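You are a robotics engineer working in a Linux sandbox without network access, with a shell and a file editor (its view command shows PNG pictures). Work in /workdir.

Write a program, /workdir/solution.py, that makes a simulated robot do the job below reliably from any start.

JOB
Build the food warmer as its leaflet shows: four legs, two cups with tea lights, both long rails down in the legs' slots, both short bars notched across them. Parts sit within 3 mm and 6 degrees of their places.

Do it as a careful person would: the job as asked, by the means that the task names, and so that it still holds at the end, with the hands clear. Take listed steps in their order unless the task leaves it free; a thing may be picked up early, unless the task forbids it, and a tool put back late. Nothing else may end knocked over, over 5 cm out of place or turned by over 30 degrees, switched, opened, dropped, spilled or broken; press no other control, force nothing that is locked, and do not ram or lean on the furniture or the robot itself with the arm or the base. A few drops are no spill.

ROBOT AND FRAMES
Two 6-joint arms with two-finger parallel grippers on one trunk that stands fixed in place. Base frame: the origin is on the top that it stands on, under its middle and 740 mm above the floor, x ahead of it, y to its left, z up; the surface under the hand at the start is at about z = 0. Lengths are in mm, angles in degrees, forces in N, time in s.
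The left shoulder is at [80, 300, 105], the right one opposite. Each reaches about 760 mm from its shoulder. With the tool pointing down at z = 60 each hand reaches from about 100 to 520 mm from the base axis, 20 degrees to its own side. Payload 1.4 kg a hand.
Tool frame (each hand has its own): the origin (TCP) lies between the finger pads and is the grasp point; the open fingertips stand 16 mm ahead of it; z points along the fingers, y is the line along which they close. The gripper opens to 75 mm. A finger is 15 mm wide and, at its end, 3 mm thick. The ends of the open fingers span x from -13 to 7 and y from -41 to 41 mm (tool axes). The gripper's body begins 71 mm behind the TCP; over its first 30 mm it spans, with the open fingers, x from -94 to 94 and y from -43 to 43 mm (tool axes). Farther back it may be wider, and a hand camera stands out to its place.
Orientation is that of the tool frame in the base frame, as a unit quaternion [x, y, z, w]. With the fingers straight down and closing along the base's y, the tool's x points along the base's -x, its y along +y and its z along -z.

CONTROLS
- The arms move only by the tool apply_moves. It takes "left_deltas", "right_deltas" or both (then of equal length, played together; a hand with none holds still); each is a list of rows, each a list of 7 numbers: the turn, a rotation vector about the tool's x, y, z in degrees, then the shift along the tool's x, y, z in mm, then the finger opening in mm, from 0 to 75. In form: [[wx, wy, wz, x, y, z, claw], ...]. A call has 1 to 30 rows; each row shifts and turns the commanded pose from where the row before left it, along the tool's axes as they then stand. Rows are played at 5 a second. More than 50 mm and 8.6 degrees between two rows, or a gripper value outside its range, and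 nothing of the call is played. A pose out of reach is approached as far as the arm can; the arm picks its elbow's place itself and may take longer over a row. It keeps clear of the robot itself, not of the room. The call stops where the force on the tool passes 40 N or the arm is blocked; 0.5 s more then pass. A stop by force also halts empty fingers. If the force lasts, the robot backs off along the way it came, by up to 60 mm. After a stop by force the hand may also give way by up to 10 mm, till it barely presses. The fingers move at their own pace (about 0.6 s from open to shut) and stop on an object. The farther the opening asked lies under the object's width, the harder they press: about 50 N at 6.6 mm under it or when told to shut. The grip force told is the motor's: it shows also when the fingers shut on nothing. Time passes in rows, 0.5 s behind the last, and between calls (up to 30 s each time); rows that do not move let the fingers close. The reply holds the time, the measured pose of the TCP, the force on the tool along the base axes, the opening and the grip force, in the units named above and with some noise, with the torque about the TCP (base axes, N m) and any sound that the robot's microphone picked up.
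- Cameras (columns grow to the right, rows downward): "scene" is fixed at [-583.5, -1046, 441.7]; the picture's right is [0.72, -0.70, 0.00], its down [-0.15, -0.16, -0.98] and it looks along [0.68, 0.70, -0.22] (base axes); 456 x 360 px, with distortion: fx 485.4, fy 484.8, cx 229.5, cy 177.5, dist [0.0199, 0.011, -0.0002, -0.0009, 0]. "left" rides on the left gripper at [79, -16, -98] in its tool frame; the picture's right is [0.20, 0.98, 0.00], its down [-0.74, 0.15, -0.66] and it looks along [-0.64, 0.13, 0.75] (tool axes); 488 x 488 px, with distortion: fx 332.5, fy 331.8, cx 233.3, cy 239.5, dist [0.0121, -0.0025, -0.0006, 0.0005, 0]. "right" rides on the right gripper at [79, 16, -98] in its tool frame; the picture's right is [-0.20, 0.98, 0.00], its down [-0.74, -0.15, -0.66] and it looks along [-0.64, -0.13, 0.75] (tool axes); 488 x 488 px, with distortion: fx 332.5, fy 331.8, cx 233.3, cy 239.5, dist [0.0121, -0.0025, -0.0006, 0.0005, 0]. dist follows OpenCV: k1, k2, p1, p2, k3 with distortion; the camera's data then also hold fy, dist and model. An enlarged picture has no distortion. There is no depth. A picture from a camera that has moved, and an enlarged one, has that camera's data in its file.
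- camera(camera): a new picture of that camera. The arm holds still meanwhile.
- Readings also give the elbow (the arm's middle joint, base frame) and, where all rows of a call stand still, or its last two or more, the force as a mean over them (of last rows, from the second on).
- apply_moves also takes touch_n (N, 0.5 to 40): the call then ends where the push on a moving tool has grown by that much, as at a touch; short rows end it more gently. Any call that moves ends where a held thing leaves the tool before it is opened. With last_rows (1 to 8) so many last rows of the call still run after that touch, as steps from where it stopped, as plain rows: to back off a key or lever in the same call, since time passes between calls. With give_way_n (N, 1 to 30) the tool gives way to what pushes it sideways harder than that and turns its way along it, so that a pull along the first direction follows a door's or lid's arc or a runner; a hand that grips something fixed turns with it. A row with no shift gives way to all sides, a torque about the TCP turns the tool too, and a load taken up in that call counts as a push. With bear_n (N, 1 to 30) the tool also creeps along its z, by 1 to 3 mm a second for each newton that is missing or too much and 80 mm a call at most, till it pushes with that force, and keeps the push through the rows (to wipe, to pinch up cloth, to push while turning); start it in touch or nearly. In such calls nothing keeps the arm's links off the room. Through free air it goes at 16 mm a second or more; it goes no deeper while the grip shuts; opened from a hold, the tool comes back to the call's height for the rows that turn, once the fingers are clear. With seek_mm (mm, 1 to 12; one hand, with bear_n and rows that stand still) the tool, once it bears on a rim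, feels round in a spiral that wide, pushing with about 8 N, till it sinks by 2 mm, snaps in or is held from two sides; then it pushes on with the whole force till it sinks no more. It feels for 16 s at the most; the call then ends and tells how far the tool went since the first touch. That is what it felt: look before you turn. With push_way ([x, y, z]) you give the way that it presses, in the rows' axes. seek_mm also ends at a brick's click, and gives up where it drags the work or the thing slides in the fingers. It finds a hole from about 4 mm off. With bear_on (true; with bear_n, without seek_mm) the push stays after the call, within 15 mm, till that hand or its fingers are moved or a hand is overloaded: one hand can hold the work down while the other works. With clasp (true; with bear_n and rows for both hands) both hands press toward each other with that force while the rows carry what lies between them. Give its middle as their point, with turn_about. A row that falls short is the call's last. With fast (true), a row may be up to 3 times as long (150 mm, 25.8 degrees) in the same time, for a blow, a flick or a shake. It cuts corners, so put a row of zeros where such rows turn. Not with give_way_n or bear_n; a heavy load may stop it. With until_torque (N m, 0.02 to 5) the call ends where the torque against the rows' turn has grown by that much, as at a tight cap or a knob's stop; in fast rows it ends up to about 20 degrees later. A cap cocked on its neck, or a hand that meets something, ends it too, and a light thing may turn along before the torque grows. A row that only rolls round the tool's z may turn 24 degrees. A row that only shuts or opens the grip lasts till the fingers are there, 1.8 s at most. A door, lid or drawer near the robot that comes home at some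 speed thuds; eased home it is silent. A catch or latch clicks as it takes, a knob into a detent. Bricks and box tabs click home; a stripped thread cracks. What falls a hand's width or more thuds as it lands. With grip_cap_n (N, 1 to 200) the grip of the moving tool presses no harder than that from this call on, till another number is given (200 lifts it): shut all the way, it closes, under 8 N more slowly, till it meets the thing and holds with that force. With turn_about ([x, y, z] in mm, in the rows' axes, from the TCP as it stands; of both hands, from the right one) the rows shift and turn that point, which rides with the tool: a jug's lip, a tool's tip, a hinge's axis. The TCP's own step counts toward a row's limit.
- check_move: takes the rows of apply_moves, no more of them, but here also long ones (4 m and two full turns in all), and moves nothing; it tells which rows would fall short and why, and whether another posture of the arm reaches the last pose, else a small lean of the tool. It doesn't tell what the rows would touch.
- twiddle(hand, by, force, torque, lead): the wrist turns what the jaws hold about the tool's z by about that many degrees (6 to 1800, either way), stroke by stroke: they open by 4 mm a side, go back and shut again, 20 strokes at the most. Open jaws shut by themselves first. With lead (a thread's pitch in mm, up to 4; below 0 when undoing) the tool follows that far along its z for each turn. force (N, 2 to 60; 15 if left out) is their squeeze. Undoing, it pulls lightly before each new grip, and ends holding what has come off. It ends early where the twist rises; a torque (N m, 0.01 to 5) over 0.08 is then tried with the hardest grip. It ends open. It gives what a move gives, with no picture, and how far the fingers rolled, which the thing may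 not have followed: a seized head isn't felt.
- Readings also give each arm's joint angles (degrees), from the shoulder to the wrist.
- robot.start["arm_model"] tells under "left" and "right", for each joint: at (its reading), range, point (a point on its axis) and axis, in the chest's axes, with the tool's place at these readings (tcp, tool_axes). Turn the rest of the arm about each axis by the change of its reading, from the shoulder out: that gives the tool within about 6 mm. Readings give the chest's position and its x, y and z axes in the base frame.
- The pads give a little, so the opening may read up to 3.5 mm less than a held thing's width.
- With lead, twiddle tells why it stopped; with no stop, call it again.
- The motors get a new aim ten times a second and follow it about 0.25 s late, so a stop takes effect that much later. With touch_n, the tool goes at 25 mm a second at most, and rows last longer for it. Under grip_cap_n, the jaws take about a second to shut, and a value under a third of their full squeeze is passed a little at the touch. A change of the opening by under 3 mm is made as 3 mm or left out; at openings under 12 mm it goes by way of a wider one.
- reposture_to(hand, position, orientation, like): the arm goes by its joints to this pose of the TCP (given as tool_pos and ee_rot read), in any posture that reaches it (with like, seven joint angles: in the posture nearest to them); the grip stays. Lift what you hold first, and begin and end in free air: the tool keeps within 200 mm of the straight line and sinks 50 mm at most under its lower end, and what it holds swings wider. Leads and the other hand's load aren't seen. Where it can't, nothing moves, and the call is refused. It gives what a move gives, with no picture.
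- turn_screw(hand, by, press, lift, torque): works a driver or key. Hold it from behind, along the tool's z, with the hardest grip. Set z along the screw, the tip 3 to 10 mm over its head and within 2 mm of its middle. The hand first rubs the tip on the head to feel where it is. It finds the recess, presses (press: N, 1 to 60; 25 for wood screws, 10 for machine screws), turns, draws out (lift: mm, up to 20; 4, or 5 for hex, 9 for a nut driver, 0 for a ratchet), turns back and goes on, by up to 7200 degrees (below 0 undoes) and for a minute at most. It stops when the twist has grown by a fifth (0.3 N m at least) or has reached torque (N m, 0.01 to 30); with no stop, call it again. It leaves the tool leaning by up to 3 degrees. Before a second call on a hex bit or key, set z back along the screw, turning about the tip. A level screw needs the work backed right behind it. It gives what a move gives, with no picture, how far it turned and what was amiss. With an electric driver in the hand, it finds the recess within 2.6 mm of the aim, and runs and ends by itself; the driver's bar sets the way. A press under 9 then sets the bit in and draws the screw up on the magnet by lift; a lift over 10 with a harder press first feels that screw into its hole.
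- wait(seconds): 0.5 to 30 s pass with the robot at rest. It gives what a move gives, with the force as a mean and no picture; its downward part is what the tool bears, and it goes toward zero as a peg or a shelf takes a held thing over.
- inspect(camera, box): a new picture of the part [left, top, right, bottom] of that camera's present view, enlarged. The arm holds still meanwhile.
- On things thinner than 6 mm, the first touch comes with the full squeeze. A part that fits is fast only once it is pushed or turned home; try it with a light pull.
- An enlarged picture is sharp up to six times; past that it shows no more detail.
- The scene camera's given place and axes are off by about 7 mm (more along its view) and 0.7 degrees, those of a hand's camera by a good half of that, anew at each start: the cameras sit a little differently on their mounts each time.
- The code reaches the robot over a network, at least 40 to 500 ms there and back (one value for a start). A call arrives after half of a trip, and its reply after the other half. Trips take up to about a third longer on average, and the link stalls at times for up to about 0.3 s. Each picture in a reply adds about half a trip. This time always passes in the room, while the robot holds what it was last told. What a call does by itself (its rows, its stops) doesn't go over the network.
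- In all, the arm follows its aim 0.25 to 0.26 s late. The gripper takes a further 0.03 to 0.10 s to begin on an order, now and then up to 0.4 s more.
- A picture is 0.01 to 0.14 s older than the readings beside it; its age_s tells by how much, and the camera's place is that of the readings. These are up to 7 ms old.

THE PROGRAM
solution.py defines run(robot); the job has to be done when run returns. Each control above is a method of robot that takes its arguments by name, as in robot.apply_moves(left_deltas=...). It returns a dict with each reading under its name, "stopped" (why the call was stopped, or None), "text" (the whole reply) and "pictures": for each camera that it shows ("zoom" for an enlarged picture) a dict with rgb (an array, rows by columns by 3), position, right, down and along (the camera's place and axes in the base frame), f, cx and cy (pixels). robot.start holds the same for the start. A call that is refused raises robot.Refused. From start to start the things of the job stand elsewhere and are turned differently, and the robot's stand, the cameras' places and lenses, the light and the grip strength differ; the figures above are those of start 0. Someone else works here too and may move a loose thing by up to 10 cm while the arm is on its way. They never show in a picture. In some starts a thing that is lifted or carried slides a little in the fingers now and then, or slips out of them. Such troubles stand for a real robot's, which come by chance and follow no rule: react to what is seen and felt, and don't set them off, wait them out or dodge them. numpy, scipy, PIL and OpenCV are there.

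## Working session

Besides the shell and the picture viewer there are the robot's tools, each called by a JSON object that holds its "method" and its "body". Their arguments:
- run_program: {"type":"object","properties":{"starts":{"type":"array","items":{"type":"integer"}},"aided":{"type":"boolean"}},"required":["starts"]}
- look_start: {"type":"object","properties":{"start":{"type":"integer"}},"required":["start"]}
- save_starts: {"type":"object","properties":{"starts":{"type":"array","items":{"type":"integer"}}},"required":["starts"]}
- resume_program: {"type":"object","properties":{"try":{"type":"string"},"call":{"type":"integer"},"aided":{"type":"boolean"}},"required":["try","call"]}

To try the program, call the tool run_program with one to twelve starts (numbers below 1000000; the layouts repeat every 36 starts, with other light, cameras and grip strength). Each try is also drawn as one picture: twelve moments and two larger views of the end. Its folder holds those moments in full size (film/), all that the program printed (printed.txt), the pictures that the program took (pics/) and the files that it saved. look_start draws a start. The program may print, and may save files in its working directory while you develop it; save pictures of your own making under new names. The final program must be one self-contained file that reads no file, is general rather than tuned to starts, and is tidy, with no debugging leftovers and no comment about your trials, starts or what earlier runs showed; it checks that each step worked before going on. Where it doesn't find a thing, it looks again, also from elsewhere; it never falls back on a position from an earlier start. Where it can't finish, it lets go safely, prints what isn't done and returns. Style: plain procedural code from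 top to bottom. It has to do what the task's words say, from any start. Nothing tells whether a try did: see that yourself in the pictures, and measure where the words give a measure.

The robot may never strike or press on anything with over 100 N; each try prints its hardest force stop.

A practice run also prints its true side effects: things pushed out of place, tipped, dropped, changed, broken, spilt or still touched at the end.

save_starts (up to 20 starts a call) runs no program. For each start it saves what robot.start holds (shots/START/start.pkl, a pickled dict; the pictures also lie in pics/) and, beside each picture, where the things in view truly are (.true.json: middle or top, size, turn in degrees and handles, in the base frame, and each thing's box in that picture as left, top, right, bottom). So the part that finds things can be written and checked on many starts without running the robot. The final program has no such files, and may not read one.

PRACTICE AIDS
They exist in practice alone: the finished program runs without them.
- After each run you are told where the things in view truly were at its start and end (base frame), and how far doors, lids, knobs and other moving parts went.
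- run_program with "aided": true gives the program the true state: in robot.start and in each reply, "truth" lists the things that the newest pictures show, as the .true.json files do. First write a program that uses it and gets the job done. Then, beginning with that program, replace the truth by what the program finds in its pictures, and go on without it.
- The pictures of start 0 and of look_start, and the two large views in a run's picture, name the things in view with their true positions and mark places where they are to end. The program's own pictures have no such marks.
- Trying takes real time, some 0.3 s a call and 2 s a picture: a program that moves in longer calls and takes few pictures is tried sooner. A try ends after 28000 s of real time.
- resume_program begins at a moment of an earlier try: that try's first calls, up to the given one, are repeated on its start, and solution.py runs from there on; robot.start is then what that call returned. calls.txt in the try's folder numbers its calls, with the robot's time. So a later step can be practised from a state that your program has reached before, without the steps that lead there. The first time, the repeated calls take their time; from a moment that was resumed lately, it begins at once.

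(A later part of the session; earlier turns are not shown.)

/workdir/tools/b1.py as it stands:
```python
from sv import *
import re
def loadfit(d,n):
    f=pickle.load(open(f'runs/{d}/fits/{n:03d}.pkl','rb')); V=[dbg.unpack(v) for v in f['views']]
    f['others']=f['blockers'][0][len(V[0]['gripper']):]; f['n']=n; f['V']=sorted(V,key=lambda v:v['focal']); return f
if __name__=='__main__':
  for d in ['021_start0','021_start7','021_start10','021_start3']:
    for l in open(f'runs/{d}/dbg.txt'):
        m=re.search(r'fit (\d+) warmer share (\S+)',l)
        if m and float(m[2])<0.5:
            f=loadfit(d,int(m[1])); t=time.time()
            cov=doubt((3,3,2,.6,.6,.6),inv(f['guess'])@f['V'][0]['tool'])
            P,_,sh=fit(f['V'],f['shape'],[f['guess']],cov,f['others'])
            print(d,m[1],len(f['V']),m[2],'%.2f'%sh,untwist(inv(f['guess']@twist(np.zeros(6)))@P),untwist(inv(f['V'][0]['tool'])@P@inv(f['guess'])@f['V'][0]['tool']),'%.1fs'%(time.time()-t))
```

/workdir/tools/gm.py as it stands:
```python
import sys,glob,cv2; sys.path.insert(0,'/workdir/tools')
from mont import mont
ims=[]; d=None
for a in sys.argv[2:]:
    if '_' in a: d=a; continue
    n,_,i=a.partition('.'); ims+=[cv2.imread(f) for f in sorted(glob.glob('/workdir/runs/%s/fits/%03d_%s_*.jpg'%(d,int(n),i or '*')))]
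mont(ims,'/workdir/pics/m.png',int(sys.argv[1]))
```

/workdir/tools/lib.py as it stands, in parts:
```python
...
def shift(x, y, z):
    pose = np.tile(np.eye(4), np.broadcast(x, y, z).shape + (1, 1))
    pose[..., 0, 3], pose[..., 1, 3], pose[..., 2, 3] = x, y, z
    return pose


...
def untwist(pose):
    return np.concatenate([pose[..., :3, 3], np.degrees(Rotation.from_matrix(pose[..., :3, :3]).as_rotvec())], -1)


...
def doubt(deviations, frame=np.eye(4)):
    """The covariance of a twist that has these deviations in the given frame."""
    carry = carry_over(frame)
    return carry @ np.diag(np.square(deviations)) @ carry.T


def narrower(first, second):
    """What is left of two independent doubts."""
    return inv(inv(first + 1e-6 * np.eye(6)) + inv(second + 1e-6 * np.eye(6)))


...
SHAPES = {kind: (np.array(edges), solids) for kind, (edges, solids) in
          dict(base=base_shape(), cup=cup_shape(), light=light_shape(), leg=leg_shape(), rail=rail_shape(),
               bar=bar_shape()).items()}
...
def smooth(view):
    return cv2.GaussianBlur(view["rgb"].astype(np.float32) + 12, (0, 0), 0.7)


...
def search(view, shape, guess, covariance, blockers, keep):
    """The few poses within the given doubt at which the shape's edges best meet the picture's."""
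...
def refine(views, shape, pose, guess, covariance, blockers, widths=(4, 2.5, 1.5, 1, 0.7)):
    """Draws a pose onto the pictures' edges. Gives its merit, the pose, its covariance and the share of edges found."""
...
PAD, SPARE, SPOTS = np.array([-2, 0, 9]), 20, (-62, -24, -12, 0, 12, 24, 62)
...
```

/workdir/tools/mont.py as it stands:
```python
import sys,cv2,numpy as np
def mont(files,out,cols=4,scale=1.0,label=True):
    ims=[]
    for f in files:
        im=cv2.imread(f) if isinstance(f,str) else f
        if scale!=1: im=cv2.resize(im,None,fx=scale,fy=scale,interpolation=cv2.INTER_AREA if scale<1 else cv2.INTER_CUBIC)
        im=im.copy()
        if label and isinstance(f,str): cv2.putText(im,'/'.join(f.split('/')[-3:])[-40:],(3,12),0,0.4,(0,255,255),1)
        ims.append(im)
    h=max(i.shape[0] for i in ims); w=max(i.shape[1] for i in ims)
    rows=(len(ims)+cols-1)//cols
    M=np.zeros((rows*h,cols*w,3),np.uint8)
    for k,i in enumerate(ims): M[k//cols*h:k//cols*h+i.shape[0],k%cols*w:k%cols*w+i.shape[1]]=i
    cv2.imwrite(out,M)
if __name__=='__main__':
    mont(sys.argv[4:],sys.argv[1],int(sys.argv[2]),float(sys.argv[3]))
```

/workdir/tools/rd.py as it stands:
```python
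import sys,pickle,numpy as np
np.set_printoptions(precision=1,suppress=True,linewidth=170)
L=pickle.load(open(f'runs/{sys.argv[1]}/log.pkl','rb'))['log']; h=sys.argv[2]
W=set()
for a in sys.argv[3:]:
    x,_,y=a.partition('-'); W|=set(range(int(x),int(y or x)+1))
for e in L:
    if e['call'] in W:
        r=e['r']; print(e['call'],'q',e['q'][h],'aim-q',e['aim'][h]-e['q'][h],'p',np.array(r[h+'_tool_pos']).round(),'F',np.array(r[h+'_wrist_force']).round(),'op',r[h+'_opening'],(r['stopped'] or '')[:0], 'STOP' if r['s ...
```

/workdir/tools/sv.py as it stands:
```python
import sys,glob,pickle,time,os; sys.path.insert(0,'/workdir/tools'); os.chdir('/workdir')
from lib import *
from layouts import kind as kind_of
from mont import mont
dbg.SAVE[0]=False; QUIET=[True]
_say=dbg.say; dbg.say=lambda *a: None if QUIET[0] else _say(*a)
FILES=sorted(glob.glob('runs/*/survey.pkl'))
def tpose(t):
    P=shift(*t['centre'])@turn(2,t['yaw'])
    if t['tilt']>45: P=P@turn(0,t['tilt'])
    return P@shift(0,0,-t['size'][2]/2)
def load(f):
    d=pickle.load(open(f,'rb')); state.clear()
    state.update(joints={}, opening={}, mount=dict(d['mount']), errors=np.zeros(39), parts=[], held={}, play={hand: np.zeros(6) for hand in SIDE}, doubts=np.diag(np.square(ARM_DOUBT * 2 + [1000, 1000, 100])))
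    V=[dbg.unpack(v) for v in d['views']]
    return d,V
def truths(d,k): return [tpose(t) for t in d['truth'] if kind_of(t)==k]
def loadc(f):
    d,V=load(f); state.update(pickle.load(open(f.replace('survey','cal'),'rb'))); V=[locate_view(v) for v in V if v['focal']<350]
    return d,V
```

```bash
cd /workdir; python tools/rd.py 026_start17 left 282-301 | cut -c1-200; sed -n 283,289p runs/026_start17/calls.txt | cut -c1-200; cat src/e_room.py | sed -n 40,77p
```

```text
282 q [-11.4  12.7  14.5  68.3  35.4 -91.7] aim-q [-0.1 -0.4  0.1 -0.1 -0.1 -0. ] p [368. 300.  70.] F [1. 0. 0.] op 17.7  
283 q [-11.3  11.3   8.3  75.6  35.4 -91.6] aim-q [ 0.6 -2.1 -1.6  1.  -0.1  0.7] p [368. 300. 104.] F [ 1. -1. -5.] op 17.7  
284 q [-11.3   5.4  -2.3  84.7  35.4 -91.7] aim-q [ 0.4 -2.1 -1.   0.5 -0.1  0.5] p [369. 300. 180.] F [ 0. -0. -5.] op 17.7  
285 q [-24.6  46.7 -64.6  86.7  11.3 -16.7] aim-q [-0.4  0.6 -0.4 -1.3 -0.9  0.8] p [500. 121. 179.] F [ 0. -0.  0.] op 17.7  
286 q [-24.6  43.1 -52.7  67.2  11.4 -16.8] aim-q [-0.2 -0.9 -1.1 -0.9  0.2  0.2] p [546. 100. 173.] F [-6.  3. -7.] op 17.7  
289 q [-46.7  24.8 -24.   80.6  18.4  98.8] aim-q [-0.2 -2.9  0.6  0.2  2.4  1.2] p [413.  62. 186.] F [ 5. -4.  0.] op 17.7  
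291 q [-10.3  12.1  -2.2  64.6 -27.4 -89.2] aim-q [ 0.5 -2.9  1.4 -2.9 -3.1 -1.6] p [413. 118. 186.] F [ 5. -2.  0.] op 17.7  
292 q [-10.3  12.   -2.   64.5 -27.5 -89.5] aim-q [ 0.5 -2.8  1.2 -2.8 -2.9 -1.3] p [413. 118. 186.] F [ 5. -1.  0.] op 17.7  
294 q [-54.9   0.1  17.1  52.4  29.1  87.4] aim-q [-0.6 -2.1  0.5 -2.1  3.3  1.5] p [353.  91. 168.] F [ 3. -3. -1.] op 17.7  
295 q [-58.   -0.8  18.5  51.7  33.5 100.5] aim-q [-0.5 -2.1  0.4 -2.2  3.   0.7] p [350.  77. 178.] F [ 2. -4. -0.] op 17.7  
297 q [ -8.3   8.1 -10.   79.9 -27.5  -1.2] aim-q [ 0.5  0.1 -0.6  0.4 -2.4 -1.2] p [349. 180. 209.] F [-5. -1. -6.] op 17.7  
299 q [-24.8  47.2 -59.1  71.5  11.9 -17.1] aim-q [-0.1  0.4  0.4 -2.7  1.5 -0.9] p [546.  99. 166.] F [-1.  1. -0.] op 17.7  
283 450.5 s apply_moves
284 452.2 s apply_moves
285 455.8 s apply_moves
286 458.6 s apply_moves
287 458.7 s camera
288 458.7 s inspect
289 464.4 s apply_moves
    size = 8 if radius else half_y
    points = [(x, y, z) for x, y in flat for z in np.linspace(size, height - size, height // 10)]
    return np.c_[at(pose, points), np.full(len(points), size)]


def arm_balls(hand, joints):
    """Balls along an arm's links, from the middle of the upper arm to the wrist, for each row of joint angles."""
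    elbow, wrist, root, _ = links(hand, joints)
    points = np.concatenate([at(elbow, [(0, 0, -100), (0, 0, -50), (0, 0, 0)]),
                             at(elbow, [(x, 0, 60) for x in (50, 100, 150, 200, 245)]),
                             at(root, [(-40, 0, 30), (0, 0, 0), (0, 0, 55)])], -2)
    return points, np.full(points.shape[-2], 42)


def clearance(hand, joints, balls, obstacles):
    """For each row of joint readings: how far arm and balls stay from the obstacles, and how low each ball gets."""
    foot, offsets, _ = arm_errors(hand)
    arm, sizes = arm_balls(hand, joints + offsets)
    points = np.concatenate([at(true_pose(hand, joints), balls[:, :3]), at(foot, arm)], 1)
    sizes = np.r_[balls[:, 3], sizes]
    gaps = np.full(len(joints), 100.0)
    middle = points[:, :len(balls)].mean(1)
    reach = (norm(points[0, :len(balls)] - middle[0], axis=1) + balls[:, 3]).max()
    for obstacle in obstacles:
        gaps = np.minimum(gaps, (distance(points[:, len(balls):], obstacle) - sizes[len(balls):]).min(1))
        near = distance(middle, obstacle) < reach + 30
        gaps[near] = np.minimum(gaps[near], (distance(points[near], obstacle) - sizes).min(1))
    return gaps, (points[..., 2] - sizes)[:, :len(balls)]


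def raised(hand, joints, heights):
    """The joint angles with the tool higher by each of these heights, leaning outward where the wrist needs it."""
    poses = shift(0, 0, np.asarray(heights, float)) @ forward(hand, joints)
    for _ in range(5):
        angles = inverse(hand, poses)
        lean = 0.45 * np.maximum(angles[:, 3] - max(HIGHEST[3] - 3, joints[3]), 0)
        poses[:, :3, :3] = (turn(2, angles[:, 0]) @ turn(1, -lean) @ turn(2, -angles[:, 0]) @ poses)[:, :3, :3]
    return inverse(hand, poses).clip(LOWEST, HIGHEST)
```

```bash
cd /workdir; ls runs/026_start17/pics | grep -E "^(28[0-9]|30[01]|31[23])" ; for f in runs/026_start17/pics/{287,300,312}*left*.json; do echo $f; python -c "
import json,sys; d=json.load(open('$f')); print({k:v for k,v in d.items() if k in('position','along','age_s','right')})"; done; python - <<'E'
import sys,glob,cv2; sys.path.insert(0,'tools')
from mont import mont
fs=[f for n in (287,300,312,345) for f in glob.glob('runs/026_start17/pics/%d*left*.png'%n)]
print(fs); mont([cv2.imread(f) for f in fs],'pics/m.png',4)
E
```

```text
281_left.json
281_left.png
282_zoom.json
282_zoom.png
300_zoom.json
300_zoom.png
313_left.json
313_left.png
runs/026_start17/pics/287*left*.json
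runs/026_start17/pics/300*left*.json
runs/026_start17/pics/312*left*.json
['runs/026_start17/pics/345_left.png']Traceback (most recent call last):
  File "<string>", line 2, in <module>
    import json,sys; d=json.load(open('runs/026_start17/pics/287*left*.json')); print({k:v for k,v in d.items() if k in('position','along','age_s','right')})
                                 ~~~~^^^^^^^^^^^^^^^^^^^^^^^^^^^^^^^^^^^^^^^^
FileNotFoundError: [Errno 2] No such file or directory: 'runs/026_start17/pics/287*left*.json'
Traceback (most recent call last):
  File "<string>", line 2, in <module>
    import json,sys; d=json.load(open('runs/026_start17/pics/300*left*.json')); print({k:v for k,v in d.items() if k in('position','along','age_s','right')})
                                 ~~~~^^^^^^^^^^^^^^^^^^^^^^^^^^^^^^^^^^^^^^^^
FileNotFoundError: [Errno 2] No such file or directory: 'runs/026_start17/pics/300*left*.json'
Traceback (most recent call last):
  File "<string>", line 2, in <module>
    import json,sys; d=json.load(open('runs/026_start17/pics/312*left*.json')); print({k:v for k,v in d.items() if k in('position','along','age_s','right')})
                                 ~~~~^^^^^^^^^^^^^^^^^^^^^^^^^^^^^^^^^^^^^^^^
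FileNotFoundError: [Errno 2] No such file or directory: 'runs/026_start17/pics/312*left*.json'
```

```bash
cd /workdir; cat > tools/t20.py <<'E'
from b1 import *
ims=[]
for d,n in (('026_start17',284),('026_start17',288),('026_start17',292),('026_start17',300)):
    f=loadfit(d,n); v=f['V'][0]
    print(n,v['joints'],v['tool'][:3,3],v['pose'][:3,2]); ims.append(v['rgb'][:,:,::-1].copy())
mont(ims,'pics/m.png',4)
E
python tools/t20.py; python - <<'E'
import pickle,numpy as np
np.set_printoptions(precision=1,suppress=True,linewidth=200)
L=pickle.load(open('/workdir/runs/026_start17/log.pkl','rb'))['log']
for e in L:
    if e['call'] in(285,286,299,311): print(e['call'],e['r']['text'][:900],'\n')
E
```

```text
284 [-24.45  43.23 -52.76  67.23  11.31 -16.82] [559.79  97.98 179.53] [ 0.98  0.09 -0.2 ]
288 [-24.67  47.33 -59.6   71.56  11.77 -16.95] [561.33  96.54 173.96] [ 0.97  0.09 -0.22]
292 [-24.08  49.85 -63.21  75.77  11.55 -17.07] [557.05 103.8  164.37] [ 0.96  0.11 -0.27]
300 [-23.58  57.38 -65.2   85.36   9.07 -17.97] [527.36 113.68  98.5 ] [ 0.86  0.14 -0.5 ]
285 time: 455.8
left_tool_pos: [499.7, 121.0, 179.4]
left_ee_rot: [0.049, 0.977, 0.026, 0.205]
left_wrist_force: [0.0, -0.3, 0.2]
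left_mean force: [-4.11, 2.37, -3.72]
left_ft_torque: [0.07, 0.08, 0.04]
left_opening: 17.7
left_gripper_force: 59.9
left_joint angles: [24.5, 47.2, 0.0, 24.6, 87.1, 101.1, 16.6]
left_elbow: [254.0, 211.0, 285.0]
right_tool_pos: [316.6, -480.2, 415.3]
right_ee_rot: [0.865, 0.208, 0.406, 0.208]
right_wrist_force: [0.0, -0.7, -0.7]
right_mean force: [0.17, 0.11, -0.12]
right_ft_torque: [0.02, -0.02, 0.03]
right_opening: 75.1
right_gripper_force: 0.0
right_joint angles: [-60.0, -11.9, 0.0, 71.7, 76.3, 54.0, 107.9]
right_elbow: [42.9, -270.1, 362.9]
left joints allow a turn about the tool's z of: [140.0, -100.0]
chest position: [0.1, -0.0, 105.2]
chest axes: [[1.0, 0.0, 0.0], [0.0, 1.0, 0.0], [0.0, 0.0, 1.0]] 

286 time: 458.6
left_tool_pos: [545.8, 100.0, 173.2]
left_ee_rot: [0.037, 0.955, -0.009, 0.294]
left_wrist_force: [-6.3, 2.8, -7.1]
left_mean force: [3.39, -1.33, -1.46]
left_ft_torque: [-0.05, -0.03, 0.0]
left_opening: 17.7
left_gripper_force: 60.0
left_joint angles: [24.6, 43.0, 0.0, 37.4, 67.1, 101.3, 16.8]
left_elbow: [241.9, 217.2, 298.2]
right_tool_pos: [316.5, -480.3, 415.3]
right_ee_rot: [0.865, 0.208, 0.406, 0.208]
right_wrist_force: [0.2, 0.3, -0.4]
right_mean force: [0.03, -0.1, -0.13]
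right_ft_torque: [0.02, -0.01, -0.02]
right_opening: 75.1
right_gripper_force: 0.1
right_joint angles: [-60.0, -11.9, 0.0, 71.7, 76.3, 54.0, 107.9]
right_elbow: [42.9, -270.1, 362.9]
left joints allow a turn about the tool's z of: [140.0, -100.0]
chest position: [0.1, -0.0, 105.2]
chest axes: [[1.0, 0.0, 0.0], [0.0, 1.0, 0.0], [0.0, 0.0, 1.0]] 

299 time: 489.0
left_tool_pos: [546.5, 98.7, 165.6]
left_ee_rot: [0.038, 0.959, 0.0, 0.279]
left_wrist_force: [-0.8, 1.4, -0.1]
left_mean force: [-5.21, 3.14, -4.27]
left_ft_torque: [0.0, 0.1, -0.1]
left_opening: 17.7
left_gripper_force: 60.1
left_joint angles: [24.8, 47.3, 0.0, 30.9, 71.5, 101.8, 17.0]
left_elbow: [253.8, 209.9, 284.0]
right_tool_pos: [316.6, -480.3, 415.3]
right_ee_rot: [0.865, 0.208, 0.406, 0.208]
right_wrist_force: [0.6, -0.5, 1.0]
right_mean force: [0.37, 0.25, -0.06]
right_ft_torque: [0.0, 0.05, -0.02]
right_opening: 75.1
right_gripper_force: 0.0
right_joint angles: [-60.0, -11.9, 0.0, 71.7, 76.3, 54.0, 107.9]
right_elbow: [42.9, -270.1, 362.9]
left joints allow a turn about the tool's z of: [140.0, -100.0]
chest position: [0.1, -0.0, 105.2]
chest axes: [[1.0, 0.0, 0.0], [0.0, 1.0, 0.0], [0.0, 0.0, 1.0]] 

311 time: 518.2
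left_tool_pos: [543.0, 108.2, 157.0]
left_ee_rot: [0.034, 0.967, 0.009, 0.254]
left_wrist_force: [-1.1, 1.1, -1.7]
left_mean force: [-0.12, -0.19, -1.23]
left_ft_torque: [0.12, 0.08, 0.03]
left_opening: 17.7
left_gripper_force: 60.2
left_joint angles: [24.0, 49.8, 0.0, 27.2, 75.7, 101.6, 17.2]
left_elbow: [262.2, 209.9, 276.0]
right_tool_pos: [316.6, -480.4, 415.3]
right_ee_rot: [0.865, 0.208, 0.406, 0.208]
right_wrist_force: [-0.2, 0.2, 0.1]
right_mean force: [-0.1, 0.25, 0.11]
right_ft_torque: [0.05, 0.01, -0.04]
right_opening: 75.1
right_gripper_force: 0.1
right_joint angles: [-60.0, -11.9, 0.0, 71.7, 76.3, 54.0, 107.9]
right_elbow: [42.9, -270.1, 362.9]
left joints allow a turn about the tool's z of: [140.0, -100.0]
chest position: [0.1, -0.0, 105.2]
chest axes: [[1.0, 0.0, 0.0], [0.0, 1.0, 0.0], [0.0, 0.0, 1.0]] 
```

View /workdir/pics/m.png

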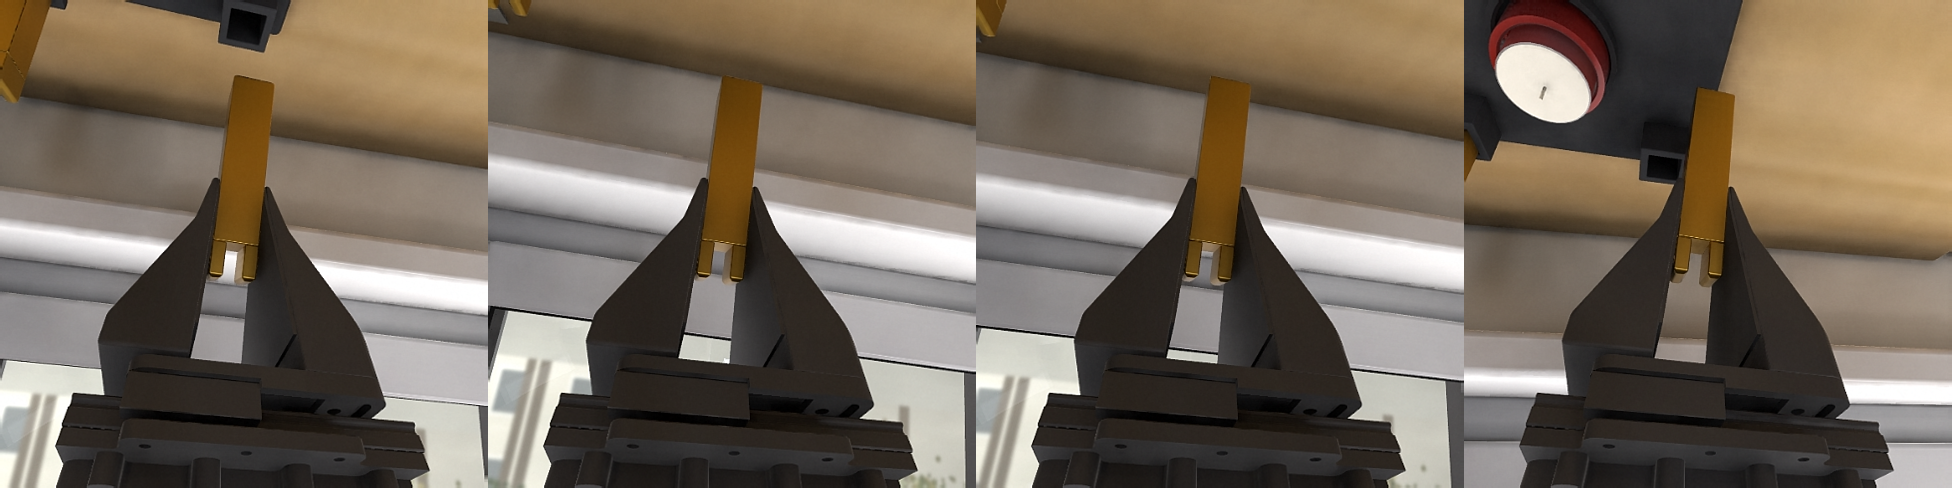

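```bash
cd /workdir; awk '/^\[33[0-9]|^\[3[4-9][0-9]|^\[4[0-2][0-9]/' runs/026_start8/dbg.txt | grep "fit " | cut -c1-150; python tools/rd.py 026_start8 right 380-395 | cut -c1-170
```

```text
[337  689s] fit 321 leg share 0.56 off [ 0.71 -0.73  0.2   0.2  -0.03 -0.98] sd [0.04 0.09 0.06 0.2  0.07 0.19]
[337  690s] fit 322 leg share 0.60 off [  0.38 -19.39   4.1  -17.08  -0.55  -1.61] sd [0.04 0.08 0.06 0.2  0.07 0.22]
[337  690s] fit 323 warmer share 0.82 off [ 0.11 -0.12  0.91  0.14  0.14 -0.6 ] sd [0.1  0.38 0.39 0.08 0.14 0.14]
[352  713s] fit 324 leg share 0.66 off [-0.6   0.04 -0.12 -0.36  0.37  0.48] sd [0.04 0.08 0.06 0.2  0.07 0.18]
[352  714s] fit 325 leg share 0.72 off [ 0.14 -0.53 -1.94 -5.82  0.08  0.13] sd [0.04 0.09 0.06 0.34 0.09 0.18]
[352  715s] fit 326 warmer share 0.79 off [-0.71 -0.48  0.14  0.21  0.09 -0.08] sd [0.09 0.29 0.29 0.08 0.11 0.11]
[362  728s] fit 327 leg share 0.65 off [-0.42  2.09  0.23  1.5   0.48  0.58] sd [0.04 0.09 0.06 0.33 0.09 0.19]
[362  729s] fit 328 leg share 0.66 off [-0.03  0.28  0.07  0.46  0.07  0.16] sd [0.05 0.09 0.07 0.35 0.11 0.19]
[362  729s] fit 329 warmer share 0.77 off [-0.71  0.33  0.63  0.15  0.28 -0.04] sd [0.09 0.29 0.25 0.07 0.1  0.11]
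[368  738s] fit 330 leg share 0.70 off [-0.46 -2.19 -0.29 -2.19  0.42  0.52] sd [0.04 0.09 0.05 0.33 0.09 0.19]
[368  738s] fit 331 warmer share 0.78 off [-0.81  0.09  0.45  0.1   0.17 -0.08] sd [0.09 0.29 0.25 0.07 0.1  0.1 ]
[381  755s] fit 332 leg share 0.63 off [-0.4   1.42  0.18  0.39  0.47  0.55] sd [0.04 0.1  0.06 0.35 0.09 0.19]
[381  759s] fit 333 leg share 0.66 off [-0.01  0.33  0.06  0.42  0.05  0.16] sd [0.05 0.1  0.07 0.38 0.11 0.19]
[381  759s] fit 334 warmer share 0.77 off [-0.7  -0.26 -0.38  0.06  0.04  0.01] sd [0.09 0.28 0.24 0.07 0.09 0.1 ]
[393  786s] fit 335 leg share 0.69 off [-0.31 -0.37 -0.25 -0.69  0.39  0.73] sd [0.11 0.68 0.09 0.58 0.14 0.23]
[393  787s] fit 336 warmer share 0.79 off [-0.69 -0.97 -0.68  0.04  0.04 -0.06] sd [0.08 0.25 0.2  0.06 0.09 0.1 ]
[399  800s] fit 337 leg share 0.65 off [-0.36  1.65  0.17  0.05  0.6   0.76] sd [0.04 0.1  0.06 0.37 0.1  0.19]
[399  803s] fit 338 leg share 0.70 off [-0.39 -2.1  -0.25 -3.05  0.48  0.69] sd [0.05 0.15 0.04 0.43 0.1  0.19]
[399  805s] fit 339 warmer share 0.80 off [-0.98  0.04  0.87  0.1   0.23  0.08] sd [0.09 0.29 0.24 0.07 0.1  0.11]
[405  814s] fit 340 leg share 0.65 off [-0.36  2.63  0.2   2.29  0.51  0.74] sd [0.05 0.12 0.05 0.42 0.1  0.19]
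[405  819s] fit 341 leg share 0.67 off [-0.11  0.6   0.76  3.39  0.17  0.14] sd [0.04 0.09 0.07 0.36 0.08 0.19]
[405  820s] fit 342 warmer share 0.80 off [-0.69 -0.07  0.37 -0.03  0.19  0.02] sd [0.09 0.29 0.23 0.06 0.09 0.1 ]
[414  833s] fit 343 leg share 0.66 off [-0.36  0.02  0.02 -0.09  0.52  0.69] sd [0.05 0.11 0.06 0.41 0.11 0.19]
[414  835s] fit 344 leg share 0.66 off [-0.04 -0.08 -0.02 -0.42  0.12  0.15] sd [0.05 0.11 0.06 0.43 0.11 0.19]
[414  836s] fit 345 warmer share 0.79 off [ 0.31  0.37  0.78  0.09  0.06 -0.07] sd [0.09 0.29 0.24 0.07 0.09 0.1 ]
[426  861s] fit 346 leg share 0.64 off [-0.13  0.64  0.1   0.39  0.24  0.67] sd [0.1  0.74 0.09 0.67 0.14 0.22]
[426  864s] fit 347 leg share 0.71 off [-0.3  -4.34 -0.3  -2.42  0.18  0.25] sd [0.09 0.47 0.05 0.4  0.13 0.22]
[426  865s] fit 348 warmer share 0.80 off [-0.56 -1.45 -0.93 -0.13  0.01  0.03] sd [0.08 0.25 0.19 0.06 0.08 0.1 ]
382 q [ 55.6  41.3 -32.   56.4 -31.7  50.9] aim-q [ 0.3  1.1 -0.5 -1.6 -1.3  0.5] p [400.  93.  99.] F [ 0. -1. -0.] op 17.8  
383 q [ 55.6  41.4 -31.5  56.  -31.7  50.7] aim-q [ 0.3  1.3 -1.  -1.2 -1.3  0.7] p [400.  93.  95.] F [-0. -3. -2.] op 17.8  
384 q [ 55.7  40.1 -28.4  52.6 -31.6  50. ] aim-q [ 0.7 -2.6  0.7 -2.3  0.3 -0.9] p [400.  95.  93.] F [ 5.  6. -1.] op 17.8  
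385 q [ 54.9  37.1 -22.2  46.5 -30.1  46.8] aim-q [-0.3 -2.4  0.1 -1.6  0.8 -2.5] p [403.  91.  91.] F [3. 9. 0.] op 17.8  
386 q [ 55.8  40.6 -27.8  52.  -32.   50.1] aim-q [ 0.6  0.8 -1.5  0.7 -1.5  1. ] p [400.  94.  86.] F [-2. -8. -4.] op 17.8  
387 q [ 55.9  40.7 -27.4  51.5 -32.3  50.3] aim-q [ 0.5  0.8  1.8 -3.2  1.   0.9] p [400.  95.  85.] F [2. 3. 8.] op 17.8  
388 q [ 54.9  37.2 -21.3  45.6 -30.2  47.5] aim-q [-0.3 -2.4  0.9 -2.4  0.9 -3.2] p [403.  91.  86.] F [2. 8. 1.] op 17.8  
389 q [ 56.1  43.  -31.9  55.7 -33.2  52. ] aim-q [ 0.8  1.7 -2.3  1.6 -2.1  4.2] p [401.  96.  86.] F [-2. -9. -4.] op 17.8  
390 q [ 54.8  37.5 -22.   46.2 -30.   47.3] aim-q [-0.3 -1.8 -0.1 -2.3  0.8 -3.1] p [404.  91.  86.] F [3. 8. 1.] op 17.8  
391 q [ 56.2  42.3 -30.6  54.6 -33.7  52.4] aim-q [ 0.8  1.4 -1.8  1.9 -1.6  3.9] p [401.  96.  86.] F [-2. -9. -3.] op 17.8  
394 q [ 56.2  43.3 -32.9  56.5 -33.7  52. ] aim-q [ 0.3 -0.4 -2.8  2.  -1.4  0.9] p [401.  96.  88.] F [-2. -8. -9.] op 17.8  
395 q [ 56.1  38.2 -29.5  54.3 -32.   50.4] aim-q [ 0.4 -3.1  0.6 -2.6  0.  -1. ] p [397.  94. 114.] F [4. 8. 0.] op 17.8  
```

```bash
cd /workdir; python tools/gm.py 4 026_start8 322.1 325.1 333.1 334.1 335.1 336.1 338.1 347.1
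```

```text
(no output)
```

View /workdir/pics/m.png

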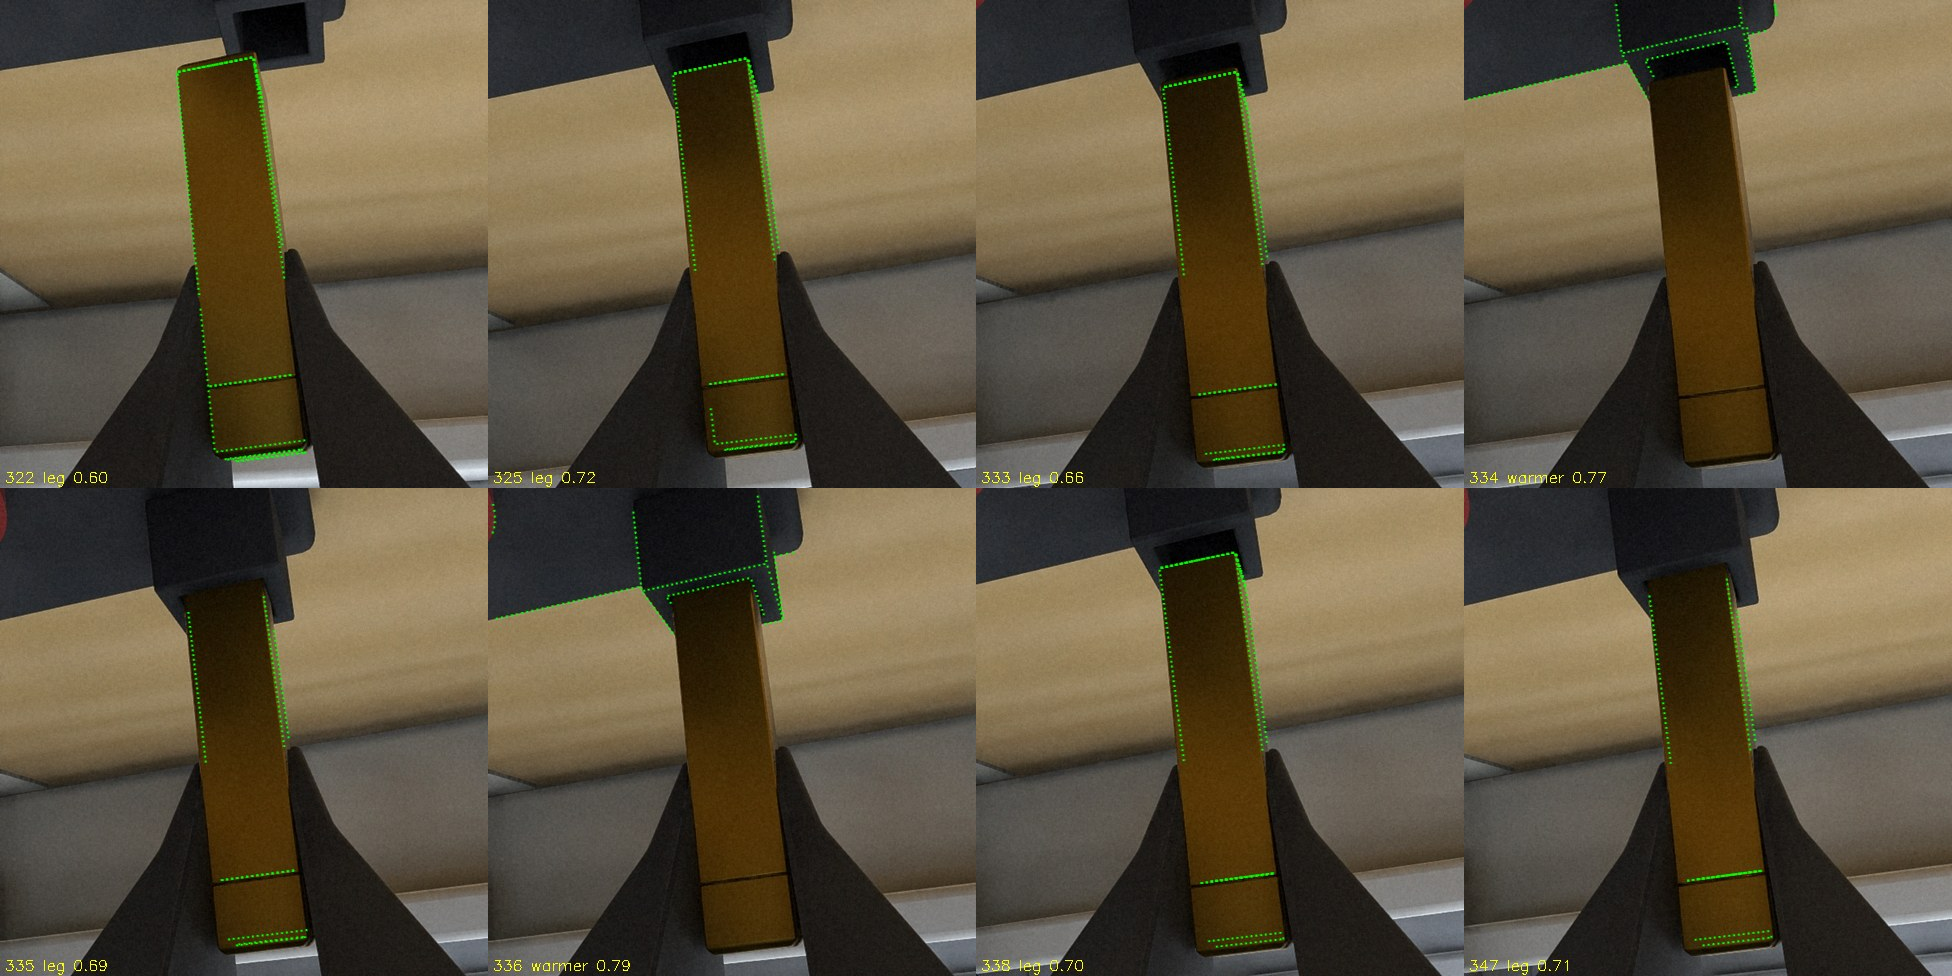

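```bash
cd /workdir; diff <(sed -n '/^def see_held/,/^def measure/p' src_024/i_look.py) <(sed -n '/^def see_held/,/^def measure/p' src/i_look.py); cat tools/t13.py | head -30; python tools/build.py exp/plain.py; sed -n '/^def doubt/,/^def /p' src/a_geometry.py
```

```text
9,10c9,10
<     pose, _, share = fit(views, SHAPES[kind], [pads @ slid], doubt((1.5, 0.4, 1.5, 0.6, 2, 0.6), inv(slid)), others)
<     if share < 0.64:
---
>     pose, _, share = fit(views, SHAPES[kind], [pads @ slid], doubt((1.5, 0.3, 1.5, 0.4, 2, 0.4), inv(slid)), others)
>     if share < 0.68:
13,15c13,18
<         pose, _, share = fit(views, SHAPES[kind], [pose] + guesses, doubt((5, 0.4, 5, 0.6, 8, 0.6), inv(slid)), others)
<         dbg.say("SLID", kind, share, untwist(inv(pads) @ pose @ inv(gripped)))  #DBG
<     if share < 0.5:
---
>         moved, _, moved_share = fit(views, SHAPES[kind], guesses + lengthwise(kind, pose, 4),
>                                     doubt((4, 0.3, 5, 0.4, 8, 0.4), inv(slid)), others)
>         if moved_share > share + 0.04:
>             pose, share = moved, moved_share
>             dbg.say("SLID", kind, share, untwist(inv(pads) @ pose @ inv(gripped)))  #DBG
>     if share < 0.45:
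import sys; sys.path.insert(0,'/workdir/tools')
from b1 import *
import glob, lib
def fitm(views,shape,guesses,cov,others):
    views=[dict(v,image=smooth(v),maps={}) for v in views]; blockers=[v['gripper']+list(others) for v in views]
    results=[(0,g,cov/25,0,g) for g in guesses]
    for c,view in enumerate(views):
        results=[refine(views[:c+1],shape,s,g,cov,blockers)+(g,) for _,p,sp,_,g in results for s in search(view,shape,p,narrower(25*sp,2*cov),blockers[c],1+4//len(results))]
        results=sorted(results,key=lambda r:-r[0])[:2]
    return results[0]
KINDS=sys.argv[1].split(',')
for d in sorted(glob.glob('runs/02[24]_start*'))[int(sys.argv[2])::2]:
    name=d[5:]; L=open(d+'/dbg.txt').readlines(); cnt=0
    for i,l in enumerate(L):
        m=re.search(r'sight (\S+) (\w+)\S+ .* t(\d+)',l)
        if m and m[2] in KINDS and not 40<int(m[3])<140 and float(m[1])>0.4:
            n=int(re.search(r'fit (\d+)',L[i-1])[1]); f1=loadfit(name,n-1); f2=loadfit(name,n); k=m[2]
            if f1['kind']!=k or f2['res'][0][2,3]>60 or (name=='024_start9' and n>352): continue
            cnt+=1
            if k=='leg' and cnt%3 and int(m[3])<90: continue
            P=f2['res'][0]; top=at(P,(0,0,SIZE[k][2] if P[2,2]>0 else 0)); g=shift(*top-(0,0,SIZE[k][2]))@turn(2,yaw_of(P))
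            lean=1.5 if k=='leg' else 0.4; fr=shift(0,0,SIZE[k][2]/2); yaw=4*min(30/SIZE[k][0],1)
            out=[]
            for A in ALIKE[k][:2]:
                r=fitm(f1['V'],SHAPES[k],[g@A],doubt((4,4,2,lean,1.5,yaw),fr),f1['others'])
                r=fitm(f2['V'],SHAPES[k],[r[1]],doubt((1.5,1.5,2,lean,1.5,min(yaw,3)),fr),f2['others']); out.append(r)
            print(name,n,k,'old t%s'%m[3],'merit %.0f %.0f ratio %.2f share %.2f %.2f'%(out[0][0],out[1][0],out[1][0]/out[0][0],out[0][3],out[1][3]),'roll %.1f z %.1f'%(np.degrees(np.arcsin(out[0][1][2,1])),out[0][1][2,3]),flush=True)
def doubt(deviations, frame=np.eye(4)):
    """The covariance of a twist that has these deviations in the given frame."""
    carry = carry_over(frame)
    return carry @ np.diag(np.square(deviations)) @ carry.T


def narrower(first, second):
```

```bash
cd /workdir; cat > tools/held.py <<'E'
from b1 import *
import glob
def fitm(views,shape,guesses,cov,others):
    views=[dict(v,image=smooth(v),maps={}) for v in views]; blockers=[v['gripper']+list(others) for v in views]
    results=[(0,g,cov/25,0,g) for g in guesses]
    for c,view in enumerate(views):
        results=[refine(views[:c+1],shape,s,g,cov,blockers)+(g,) for _,p,sp,_,g in results for s in search(view,shape,p,narrower(25*sp,2*cov),blockers[c],1+4//len(results))]
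        results=sorted(results,key=lambda r:-r[0])[:2]
    return results[0]
def helds(name):
    """first see_held fit after each grip"""
    out=[]; want=False
    for l in open('runs/%s/dbg.txt'%name):
        if 'gripped' in l: want=l.split('gripped ')[1].split()[0]
        m=re.search(r'fit (\d+) (\w+) share',l)
        if m and want==m[2]: out.append((int(m[1]),m[2])); want=False
    return out
if __name__=='__main__':
  for name in sys.argv[1:]:
    for n,k in helds(name):
        f=loadfit(name,n); v=f['V'][0]; pads=v['tool']@shift(*PAD); slid=inv(pads)@f['guess']
        if norm(slid[:3,3])>120: continue
        a=fitm(f['V'],SHAPES[k],[f['guess']],doubt((1.5,0.3,1.5,0.4,2,0.4),inv(slid)),f['others'])
        b=fitm(f['V'],SHAPES[k],[f['guess']],doubt((1.5,1,1.5,1,2,1),inv(slid)),f['others'])
        print(name,n,v['hand'][0],k,'tight %3.0f %.2f'%(a[0],a[3]),untwist(inv(pads)@a[1]@inv(slid)).round(1),'loose %3.0f %.2f'%(b[0],b[3]),untwist(inv(pads)@b[1]@inv(slid)).round(1),flush=True)
E
(python tools/held.py 026_start8 026_start17 026_start1 > /tmp/a.txt &  python tools/held.py 026_start9 026_start22 026_start19 > /tmp/b.txt; wait); cat /tmp/a.txt /tmp/b.txt | sed 's/026_start//'
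```

```text
8 215 l cup tight 405 0.87 [ 0.3 -0.   0.7  0.2 -0.  -0. ] loose 406 0.87 [ 0.3 -0.   0.7  0.2 -0.  -0. ]
8 231 l cup tight 411 0.88 [ 1.1 -0.   0.7  0.   0.3 -0. ] loose 412 0.88 [ 1.1 -0.   0.7  0.   0.3  0. ]
8 247 l light tight 295 0.75 [ 0.8  0.1  0.3 -0.1  0.3  0.1] loose 295 0.74 [ 0.8  0.1  0.3 -0.1  0.3  0.1]
8 263 l light tight 324 0.78 [ 0.   0.1  0.   0.6 -0.5 -0.1] loose 325 0.78 [ 0.   0.1 -0.   0.5 -0.5 -0.3]
8 277 l leg tight 252 0.70 [ 0.5 -0.3  1.  -0.1 -0.7 -0.1] loose 248 0.71 [ 0.7 -0.2  0.9 -0.7 -0.8 -0.7]
8 297 l leg tight 299 0.73 [ 1.5 -0.2  0.7  0.2  3.7  0.1] loose 298 0.72 [ 1.5 -0.2  0.8  0.3  3.8  0.1]
8 321 r leg tight 152 0.56 [ 0.5 -0.7 -0.6  0.6 -0.1  0.7] loose 179 0.59 [ 0.7 -0.7 -1.   0.9 -0.8  1.2]
8 442 l leg tight 183 0.74 [-3.2 -0.4  5.8  0.8 -4.6  1.5] loose 224 0.76 [-3.2 -0.5  5.8  1.  -4.6  2.1]
17 205 l cup tight 427 0.93 [ 2.6  0.   0.4 -0.5  0.   0.2] loose 428 0.92 [ 2.6  0.   0.4 -0.6  0.   0.1]
17 220 l cup tight 404 0.89 [-0.9  0.   0.8  0.1 -0.  -0. ] loose 404 0.89 [-0.9  0.   0.8  0.1 -0.  -0. ]
17 233 l light tight 356 0.85 [ 1.1  0.   0.  -0.4  0.   0.2] loose 357 0.85 [ 1.1  0.   0.  -0.3  0.   0.3]
17 249 l light tight 360 0.86 [ 0.   0.1 -1.4 -0.  -0.2  0. ] loose 360 0.86 [ 0.   0.1 -1.4 -0.  -0.2  0. ]
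17 263 l leg tight 254 0.72 [ 1.2 -0.4  2.2 -0.  -1.1  0.3] loose 257 0.72 [ 1.2 -0.4  2.1  0.  -1.1  0.4]
17 283 l leg tight 340 0.81 [ 1.2 -0.4  0.9  0.1 -0.3 -0.1] loose 346 0.81 [ 1.3 -0.4  0.9  0.1 -0.3 -0.1]
17 299 l leg tight 311 0.76 [ 0.7 -0.3  0.8 -0.2 -0.4  0.3] loose 204 0.64 [ 0.5  0.2  1.  -1.9 -0.4 -2.5]
1 208 l cup tight 408 0.88 [ 0.5  0.1  0.3  0.4 -0.2 -0.2] loose 410 0.88 [ 0.5  0.1  0.3  0.4 -0.2 -0.2]
1 223 l cup tight 392 0.84 [-0.6  0.   0.3 -0.1 -0.6  0. ] loose 394 0.84 [-0.6  0.   0.3 -0.1 -0.6  0.1]
1 237 l light tight 324 0.78 [ 0.9  0.1  0.9 -0.3  0.2  0.1] loose 325 0.78 [ 0.9  0.1  0.9 -0.3  0.2  0.2]
1 254 l light tight 318 0.77 [1.2 0.1 0.9 0.1 0.4 0. ] loose 319 0.77 [1.2 0.1 0.9 0.2 0.4 0.2]
1 273 l leg tight 159 0.72 [ 2.4 -0.1 -0.1 -0.1 -0.2 -0.1] loose 140 0.77 [ 1.9  0.4  0.3 -1.8 -1.  -1.5]
1 296 r leg tight 222 0.69 [-0.   0.1  1.1  0.1  1.3  0.2] loose 221 0.70 [-0.  -0.   1.1  0.4  1.3  0.6]
1 323 l leg tight 263 0.72 [ 0.8 -0.1  0.4 -0.4  0.8 -0. ] loose 168 0.58 [ 0.2  0.1  0.3 -1.5 -2.4 -0.4]
1 339 l leg tight  85 0.50 [ 0.4  0.  -0.4 -1.5 -1.9 -0.6] loose 138 0.58 [-0.4  0.2 -0.9 -1.9 -0.1 -1.5]
1 372 l leg tight 322 0.73 [ 1.9 -0.  -1.9  0.7  0.3  0.2] loose 330 0.74 [ 1.8 -0.  -1.8  0.7  0.4  0.3]
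1 391 l leg tight 190 0.59 [ 0.4  0.1  1.6  0.6 -0.7  0.3] loose 160 0.60 [ 0.3  0.7  1.8 -1.3 -0.4 -2. ]
1 411 l leg tight 236 0.60 [ 0.1  0.1 -3.8  0.9  1.2  0.3] loose 255 0.62 [ 0.1  0.1 -3.8  0.9  1.2  0.4]
1 443 r leg tight 260 0.66 [-0.4 -0.1 -1.7  0.4 -0.5  0.2] loose 252 0.65 [-0.5 -0.1 -1.6  0.6 -0.4  0.5]
1 509 l leg tight 282 0.67 [ 1.4  0.  -1.5  0.3  3.5  0.4] loose 291 0.68 [ 1.5  0.  -1.5  0.3  3.4  0.5]
1 526 l rail tight 293 0.70 [ 1.7  0.4  0.5  0.1  0.8 -0.2] loose 298 0.70 [ 1.6  0.5  0.8  0.2  1.1 -0.3]
1 542 r rail tight 360 0.77 [ 0.  -0.3  2.2  0.5  1.   0. ] loose 362 0.76 [ 0.  -0.3  2.4  0.5  1.1  0.1]
1 559 l bar tight 295 0.69 [ 1.2  0.2 -3.3  0.2  0.2 -0.2] loose 301 0.70 [ 1.2  0.3 -3.2  0.2  0.2 -0.2]
1 583 r bar tight 364 0.75 [-0.2  0.  -3.9  0.2  0.8 -0.2] loose 365 0.75 [-0.2  0.  -3.9  0.2  0.8 -0.2]
1 606 l bar tight 337 0.60 [ 0.8 -0.1 -1.8 -0.3 -0.3  0.2] loose 336 0.60 [ 0.8 -0.1 -1.8 -0.3 -0.3  0.2]
1 636 r bar tight 544 0.69 [ 1.4 -0.  -0.8  0.2  0.5 -0.2] loose 545 0.69 [ 1.4 -0.  -0.9  0.3  0.5 -0.2]
1 653 r bar tight 269 0.76 [ 0.3 -0.2 -3.1  0.1  0.8  0.1] loose 268 0.75 [ 0.3 -0.2 -2.9  0.1  0.9  0.2]
9 211 l cup tight 427 0.90 [-0.5  0.1  0.2  0.  -0.1 -0. ] loose 428 0.90 [-0.5  0.1  0.2  0.  -0.1  0. ]
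9 224 l cup tight 417 0.88 [-0.6  0.1  0.2  0.1 -0.1  0. ] loose 419 0.89 [-0.6  0.1  0.2  0.1 -0.1  0.1]
9 237 l light tight 313 0.76 [ 1.1  0.2 -0.4 -0.  -0.2 -0. ] loose 313 0.76 [ 1.1  0.2 -0.4 -0.1 -0.2 -0.2]
9 250 l light tight 342 0.80 [ 0.3  0.2 -1.5  0.3 -0.9 -0.1] loose 340 0.79 [ 0.3  0.2 -1.4  0.3 -0.9 -0.1]
9 265 l leg tight 182 0.54 [-1.   0.5 -0.3  0.5  1.   0.2] loose 200 0.56 [-0.   0.1 -1.2  1.   1.1  0.5]
9 282 l leg tight 354 0.80 [-1.3 -0.1  2.2 -0.4  0.8  0.1] loose 353 0.80 [-1.3 -0.2  2.2 -0.5  0.8  0.2]
9 300 l leg tight 280 0.68 [-0.2  0.1  0.4  0.7  1.6  1.1] loose 301 0.69 [-0.2  0.1  0.5  0.8  1.6  1.2]
9 324 l leg tight 377 0.76 [ 1.2 -0.1 -1.8  0.   0.7 -0. ] loose 335 0.70 [ 1.  -0.1 -1.6  0.1  0.9 -0. ]
9 340 l leg tight 282 0.71 [-0.9 -0.   2.  -0.3  1.2 -0. ] loose 223 0.65 [-0.9  0.3  1.9 -1.3  1.  -1.4]
9 363 r leg tight 274 0.66 [-0.2  0.1  0.1  0.1 -0.6  0.1] loose 271 0.67 [-0.3  0.1  0.2  0.5 -0.6  0.8]
9 382 r rail tight 260 0.76 [-0.6 -0.2 -0.3 -0.2  0.5  0.2] loose 259 0.76 [-0.8 -0.2 -0.1 -0.3  0.5  0.2]
9 404 l rail tight 292 0.76 [ 1.   0.4 -0.5 -0.1  0.9 -0.2] loose 257 0.71 [ 0.2  0.6  0.4  0.2  0.4 -0.2]
9 420 l bar tight 291 0.76 [-0.9  0.3 -0.4  0.5  0.3 -0.2] loose 297 0.76 [-1.   0.3 -0.1  0.6  0.4 -0.2]
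9 437 l bar tight 277 0.71 [ 0.5  0.2 -4.  -0.5 -0.1  0.1] loose 295 0.72 [ 0.6  0.3 -3.7 -0.5  0.3  0. ]
22 216 l cup tight 425 0.90 [-0.9  0.   0.   0.1 -0.4 -0. ] loose 424 0.90 [-0.9  0.   0.   0.1 -0.4  0. ]
22 232 l cup tight 434 0.88 [-0.8  0.1  0.2  0.2 -0.5  0. ] loose 433 0.88 [-0.8  0.1  0.2  0.2 -0.5 -0.1]
22 250 l light tight 298 0.74 [ 0.1  0.1  0.6 -0.2 -0.   0.1] loose 298 0.74 [ 0.1  0.1  0.6 -0.2 -0.   0.1]
22 265 l light tight 308 0.75 [ 1.5  0.  -0.2 -0.3  0.1  0.1] loose 309 0.75 [ 1.5  0.  -0.2 -0.3  0.1  0. ]
22 278 l leg tight 313 0.75 [ 0.8 -0.2  2.  -0.4  1.6  0.2] loose 318 0.75 [ 0.8 -0.2  2.  -0.5  1.6  0.3]
22 294 l leg tight 292 0.71 [ 1.3  0.   3.8 -0.1  2.7  0.1] loose 292 0.71 [ 1.3  0.   3.9 -0.2  2.8  0.1]
22 308 l leg tight 351 0.75 [ 0.8 -0.1 -0.2  0.8  2.   0.3] loose 359 0.75 [ 0.9 -0.1 -0.2  0.8  2.   0.4]
19 198 l cup tight 424 0.90 [-0.2  0.1  0.7 -0.2 -0.3  0.1] loose 424 0.90 [-0.2  0.1  0.7 -0.2 -0.3  0.1]
19 211 l cup tight 412 0.87 [-1.8  0.1  2.8 -0.   1.3 -0. ] loose 415 0.88 [-1.8  0.1  2.8 -0.   1.3 -0.1]
19 264 r light tight 342 0.83 [ 0.1  0.1  1.  -0.   0.1  0. ] loose 344 0.83 [ 0.1  0.1  1.  -0.   0.1 -0. ]
19 280 l light tight 341 0.81 [-1.1  0.1  0.8 -0.1 -0.2 -0. ] loose 345 0.82 [-1.1  0.1  0.8 -0.1 -0.2 -0.1]
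19 296 l leg tight 280 0.72 [ 0.9 -0.1  1.1  0.8  0.3  0.7] loose 293 0.73 [ 0.9 -0.1  1.1  0.9  0.3  0.8]
19 316 l leg tight 288 0.74 [ 0.8 -0.2  0.5  0.6  0.2  0.2] loose 291 0.74 [ 0.7 -0.2  0.6  0.7  0.3  0.3]
19 331 l leg tight  96 0.46 [ 1.8 -0.1  1.3 -1.   1.2  0.3] loose 104 0.45 [ 1.8 -0.1  0.8 -1.2  0.   0.3]
19 348 l leg tight -67 0.26 [-0.1  0.1 -1.6 -0.6  0.4 -0.5] loose -55 0.29 [ 1.4  0.2 -2.3 -0.7  1.6 -1.2]
19 372 r leg tight 277 0.77 [-1.2  0.2  1.4  0.9 -0.5  0.2] loose 291 0.79 [-1.3  0.1  1.4  1.3 -0.5  1.1]
19 394 l leg tight 242 0.64 [-0.2  0.2  0.8 -0.6 -0.5 -0.5] loose 253 0.66 [-0.1  0.2  0.7 -0.8 -0.6 -0.9]
19 416 l leg tight 336 0.76 [ 3.  -0.1  0.9 -0.6  2.2  0.2] loose 336 0.77 [ 3.  -0.1  0.9 -0.6  2.2  0.3]
19 443 r leg tight 278 0.66 [ 0.5  0.1 -0.2  0.5 -0.5 -0.3] loose 261 0.64 [ 0.5  0.  -0.2  0.6 -0.5 -0.2]
19 466 r rail tight 322 0.76 [ 1.  -0.   1.4 -0.1 -0.   0.1] loose 323 0.76 [ 1.  -0.   1.4 -0.2  0.   0.1]
19 486 r rail tight 240 0.72 [-0.1 -0.1  1.9  0.4 -0.6  0.1] loose 242 0.73 [-0.  -0.1  1.9  0.5 -0.5  0.1]
19 510 l bar tight 284 0.72 [-0.6  0.3  1.1  0.   0.8 -0.1] loose 283 0.72 [-0.5  0.3  1.1  0.1  0.9 -0.2]
19 532 r bar tight 231 0.64 [ 2.9 -0.1 -3.7  0.2  0.8  0.1] loose 262 0.68 [ 3.  -0.2 -3.6  0.1  1.1  0.2]
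19 553 r bar tight 271 0.71 [-0.4 -0.3 -0.2  0.2  0.1  0.3] loose 278 0.72 [-0.4 -0.4  0.2  0.2  0.2  0.3]
```

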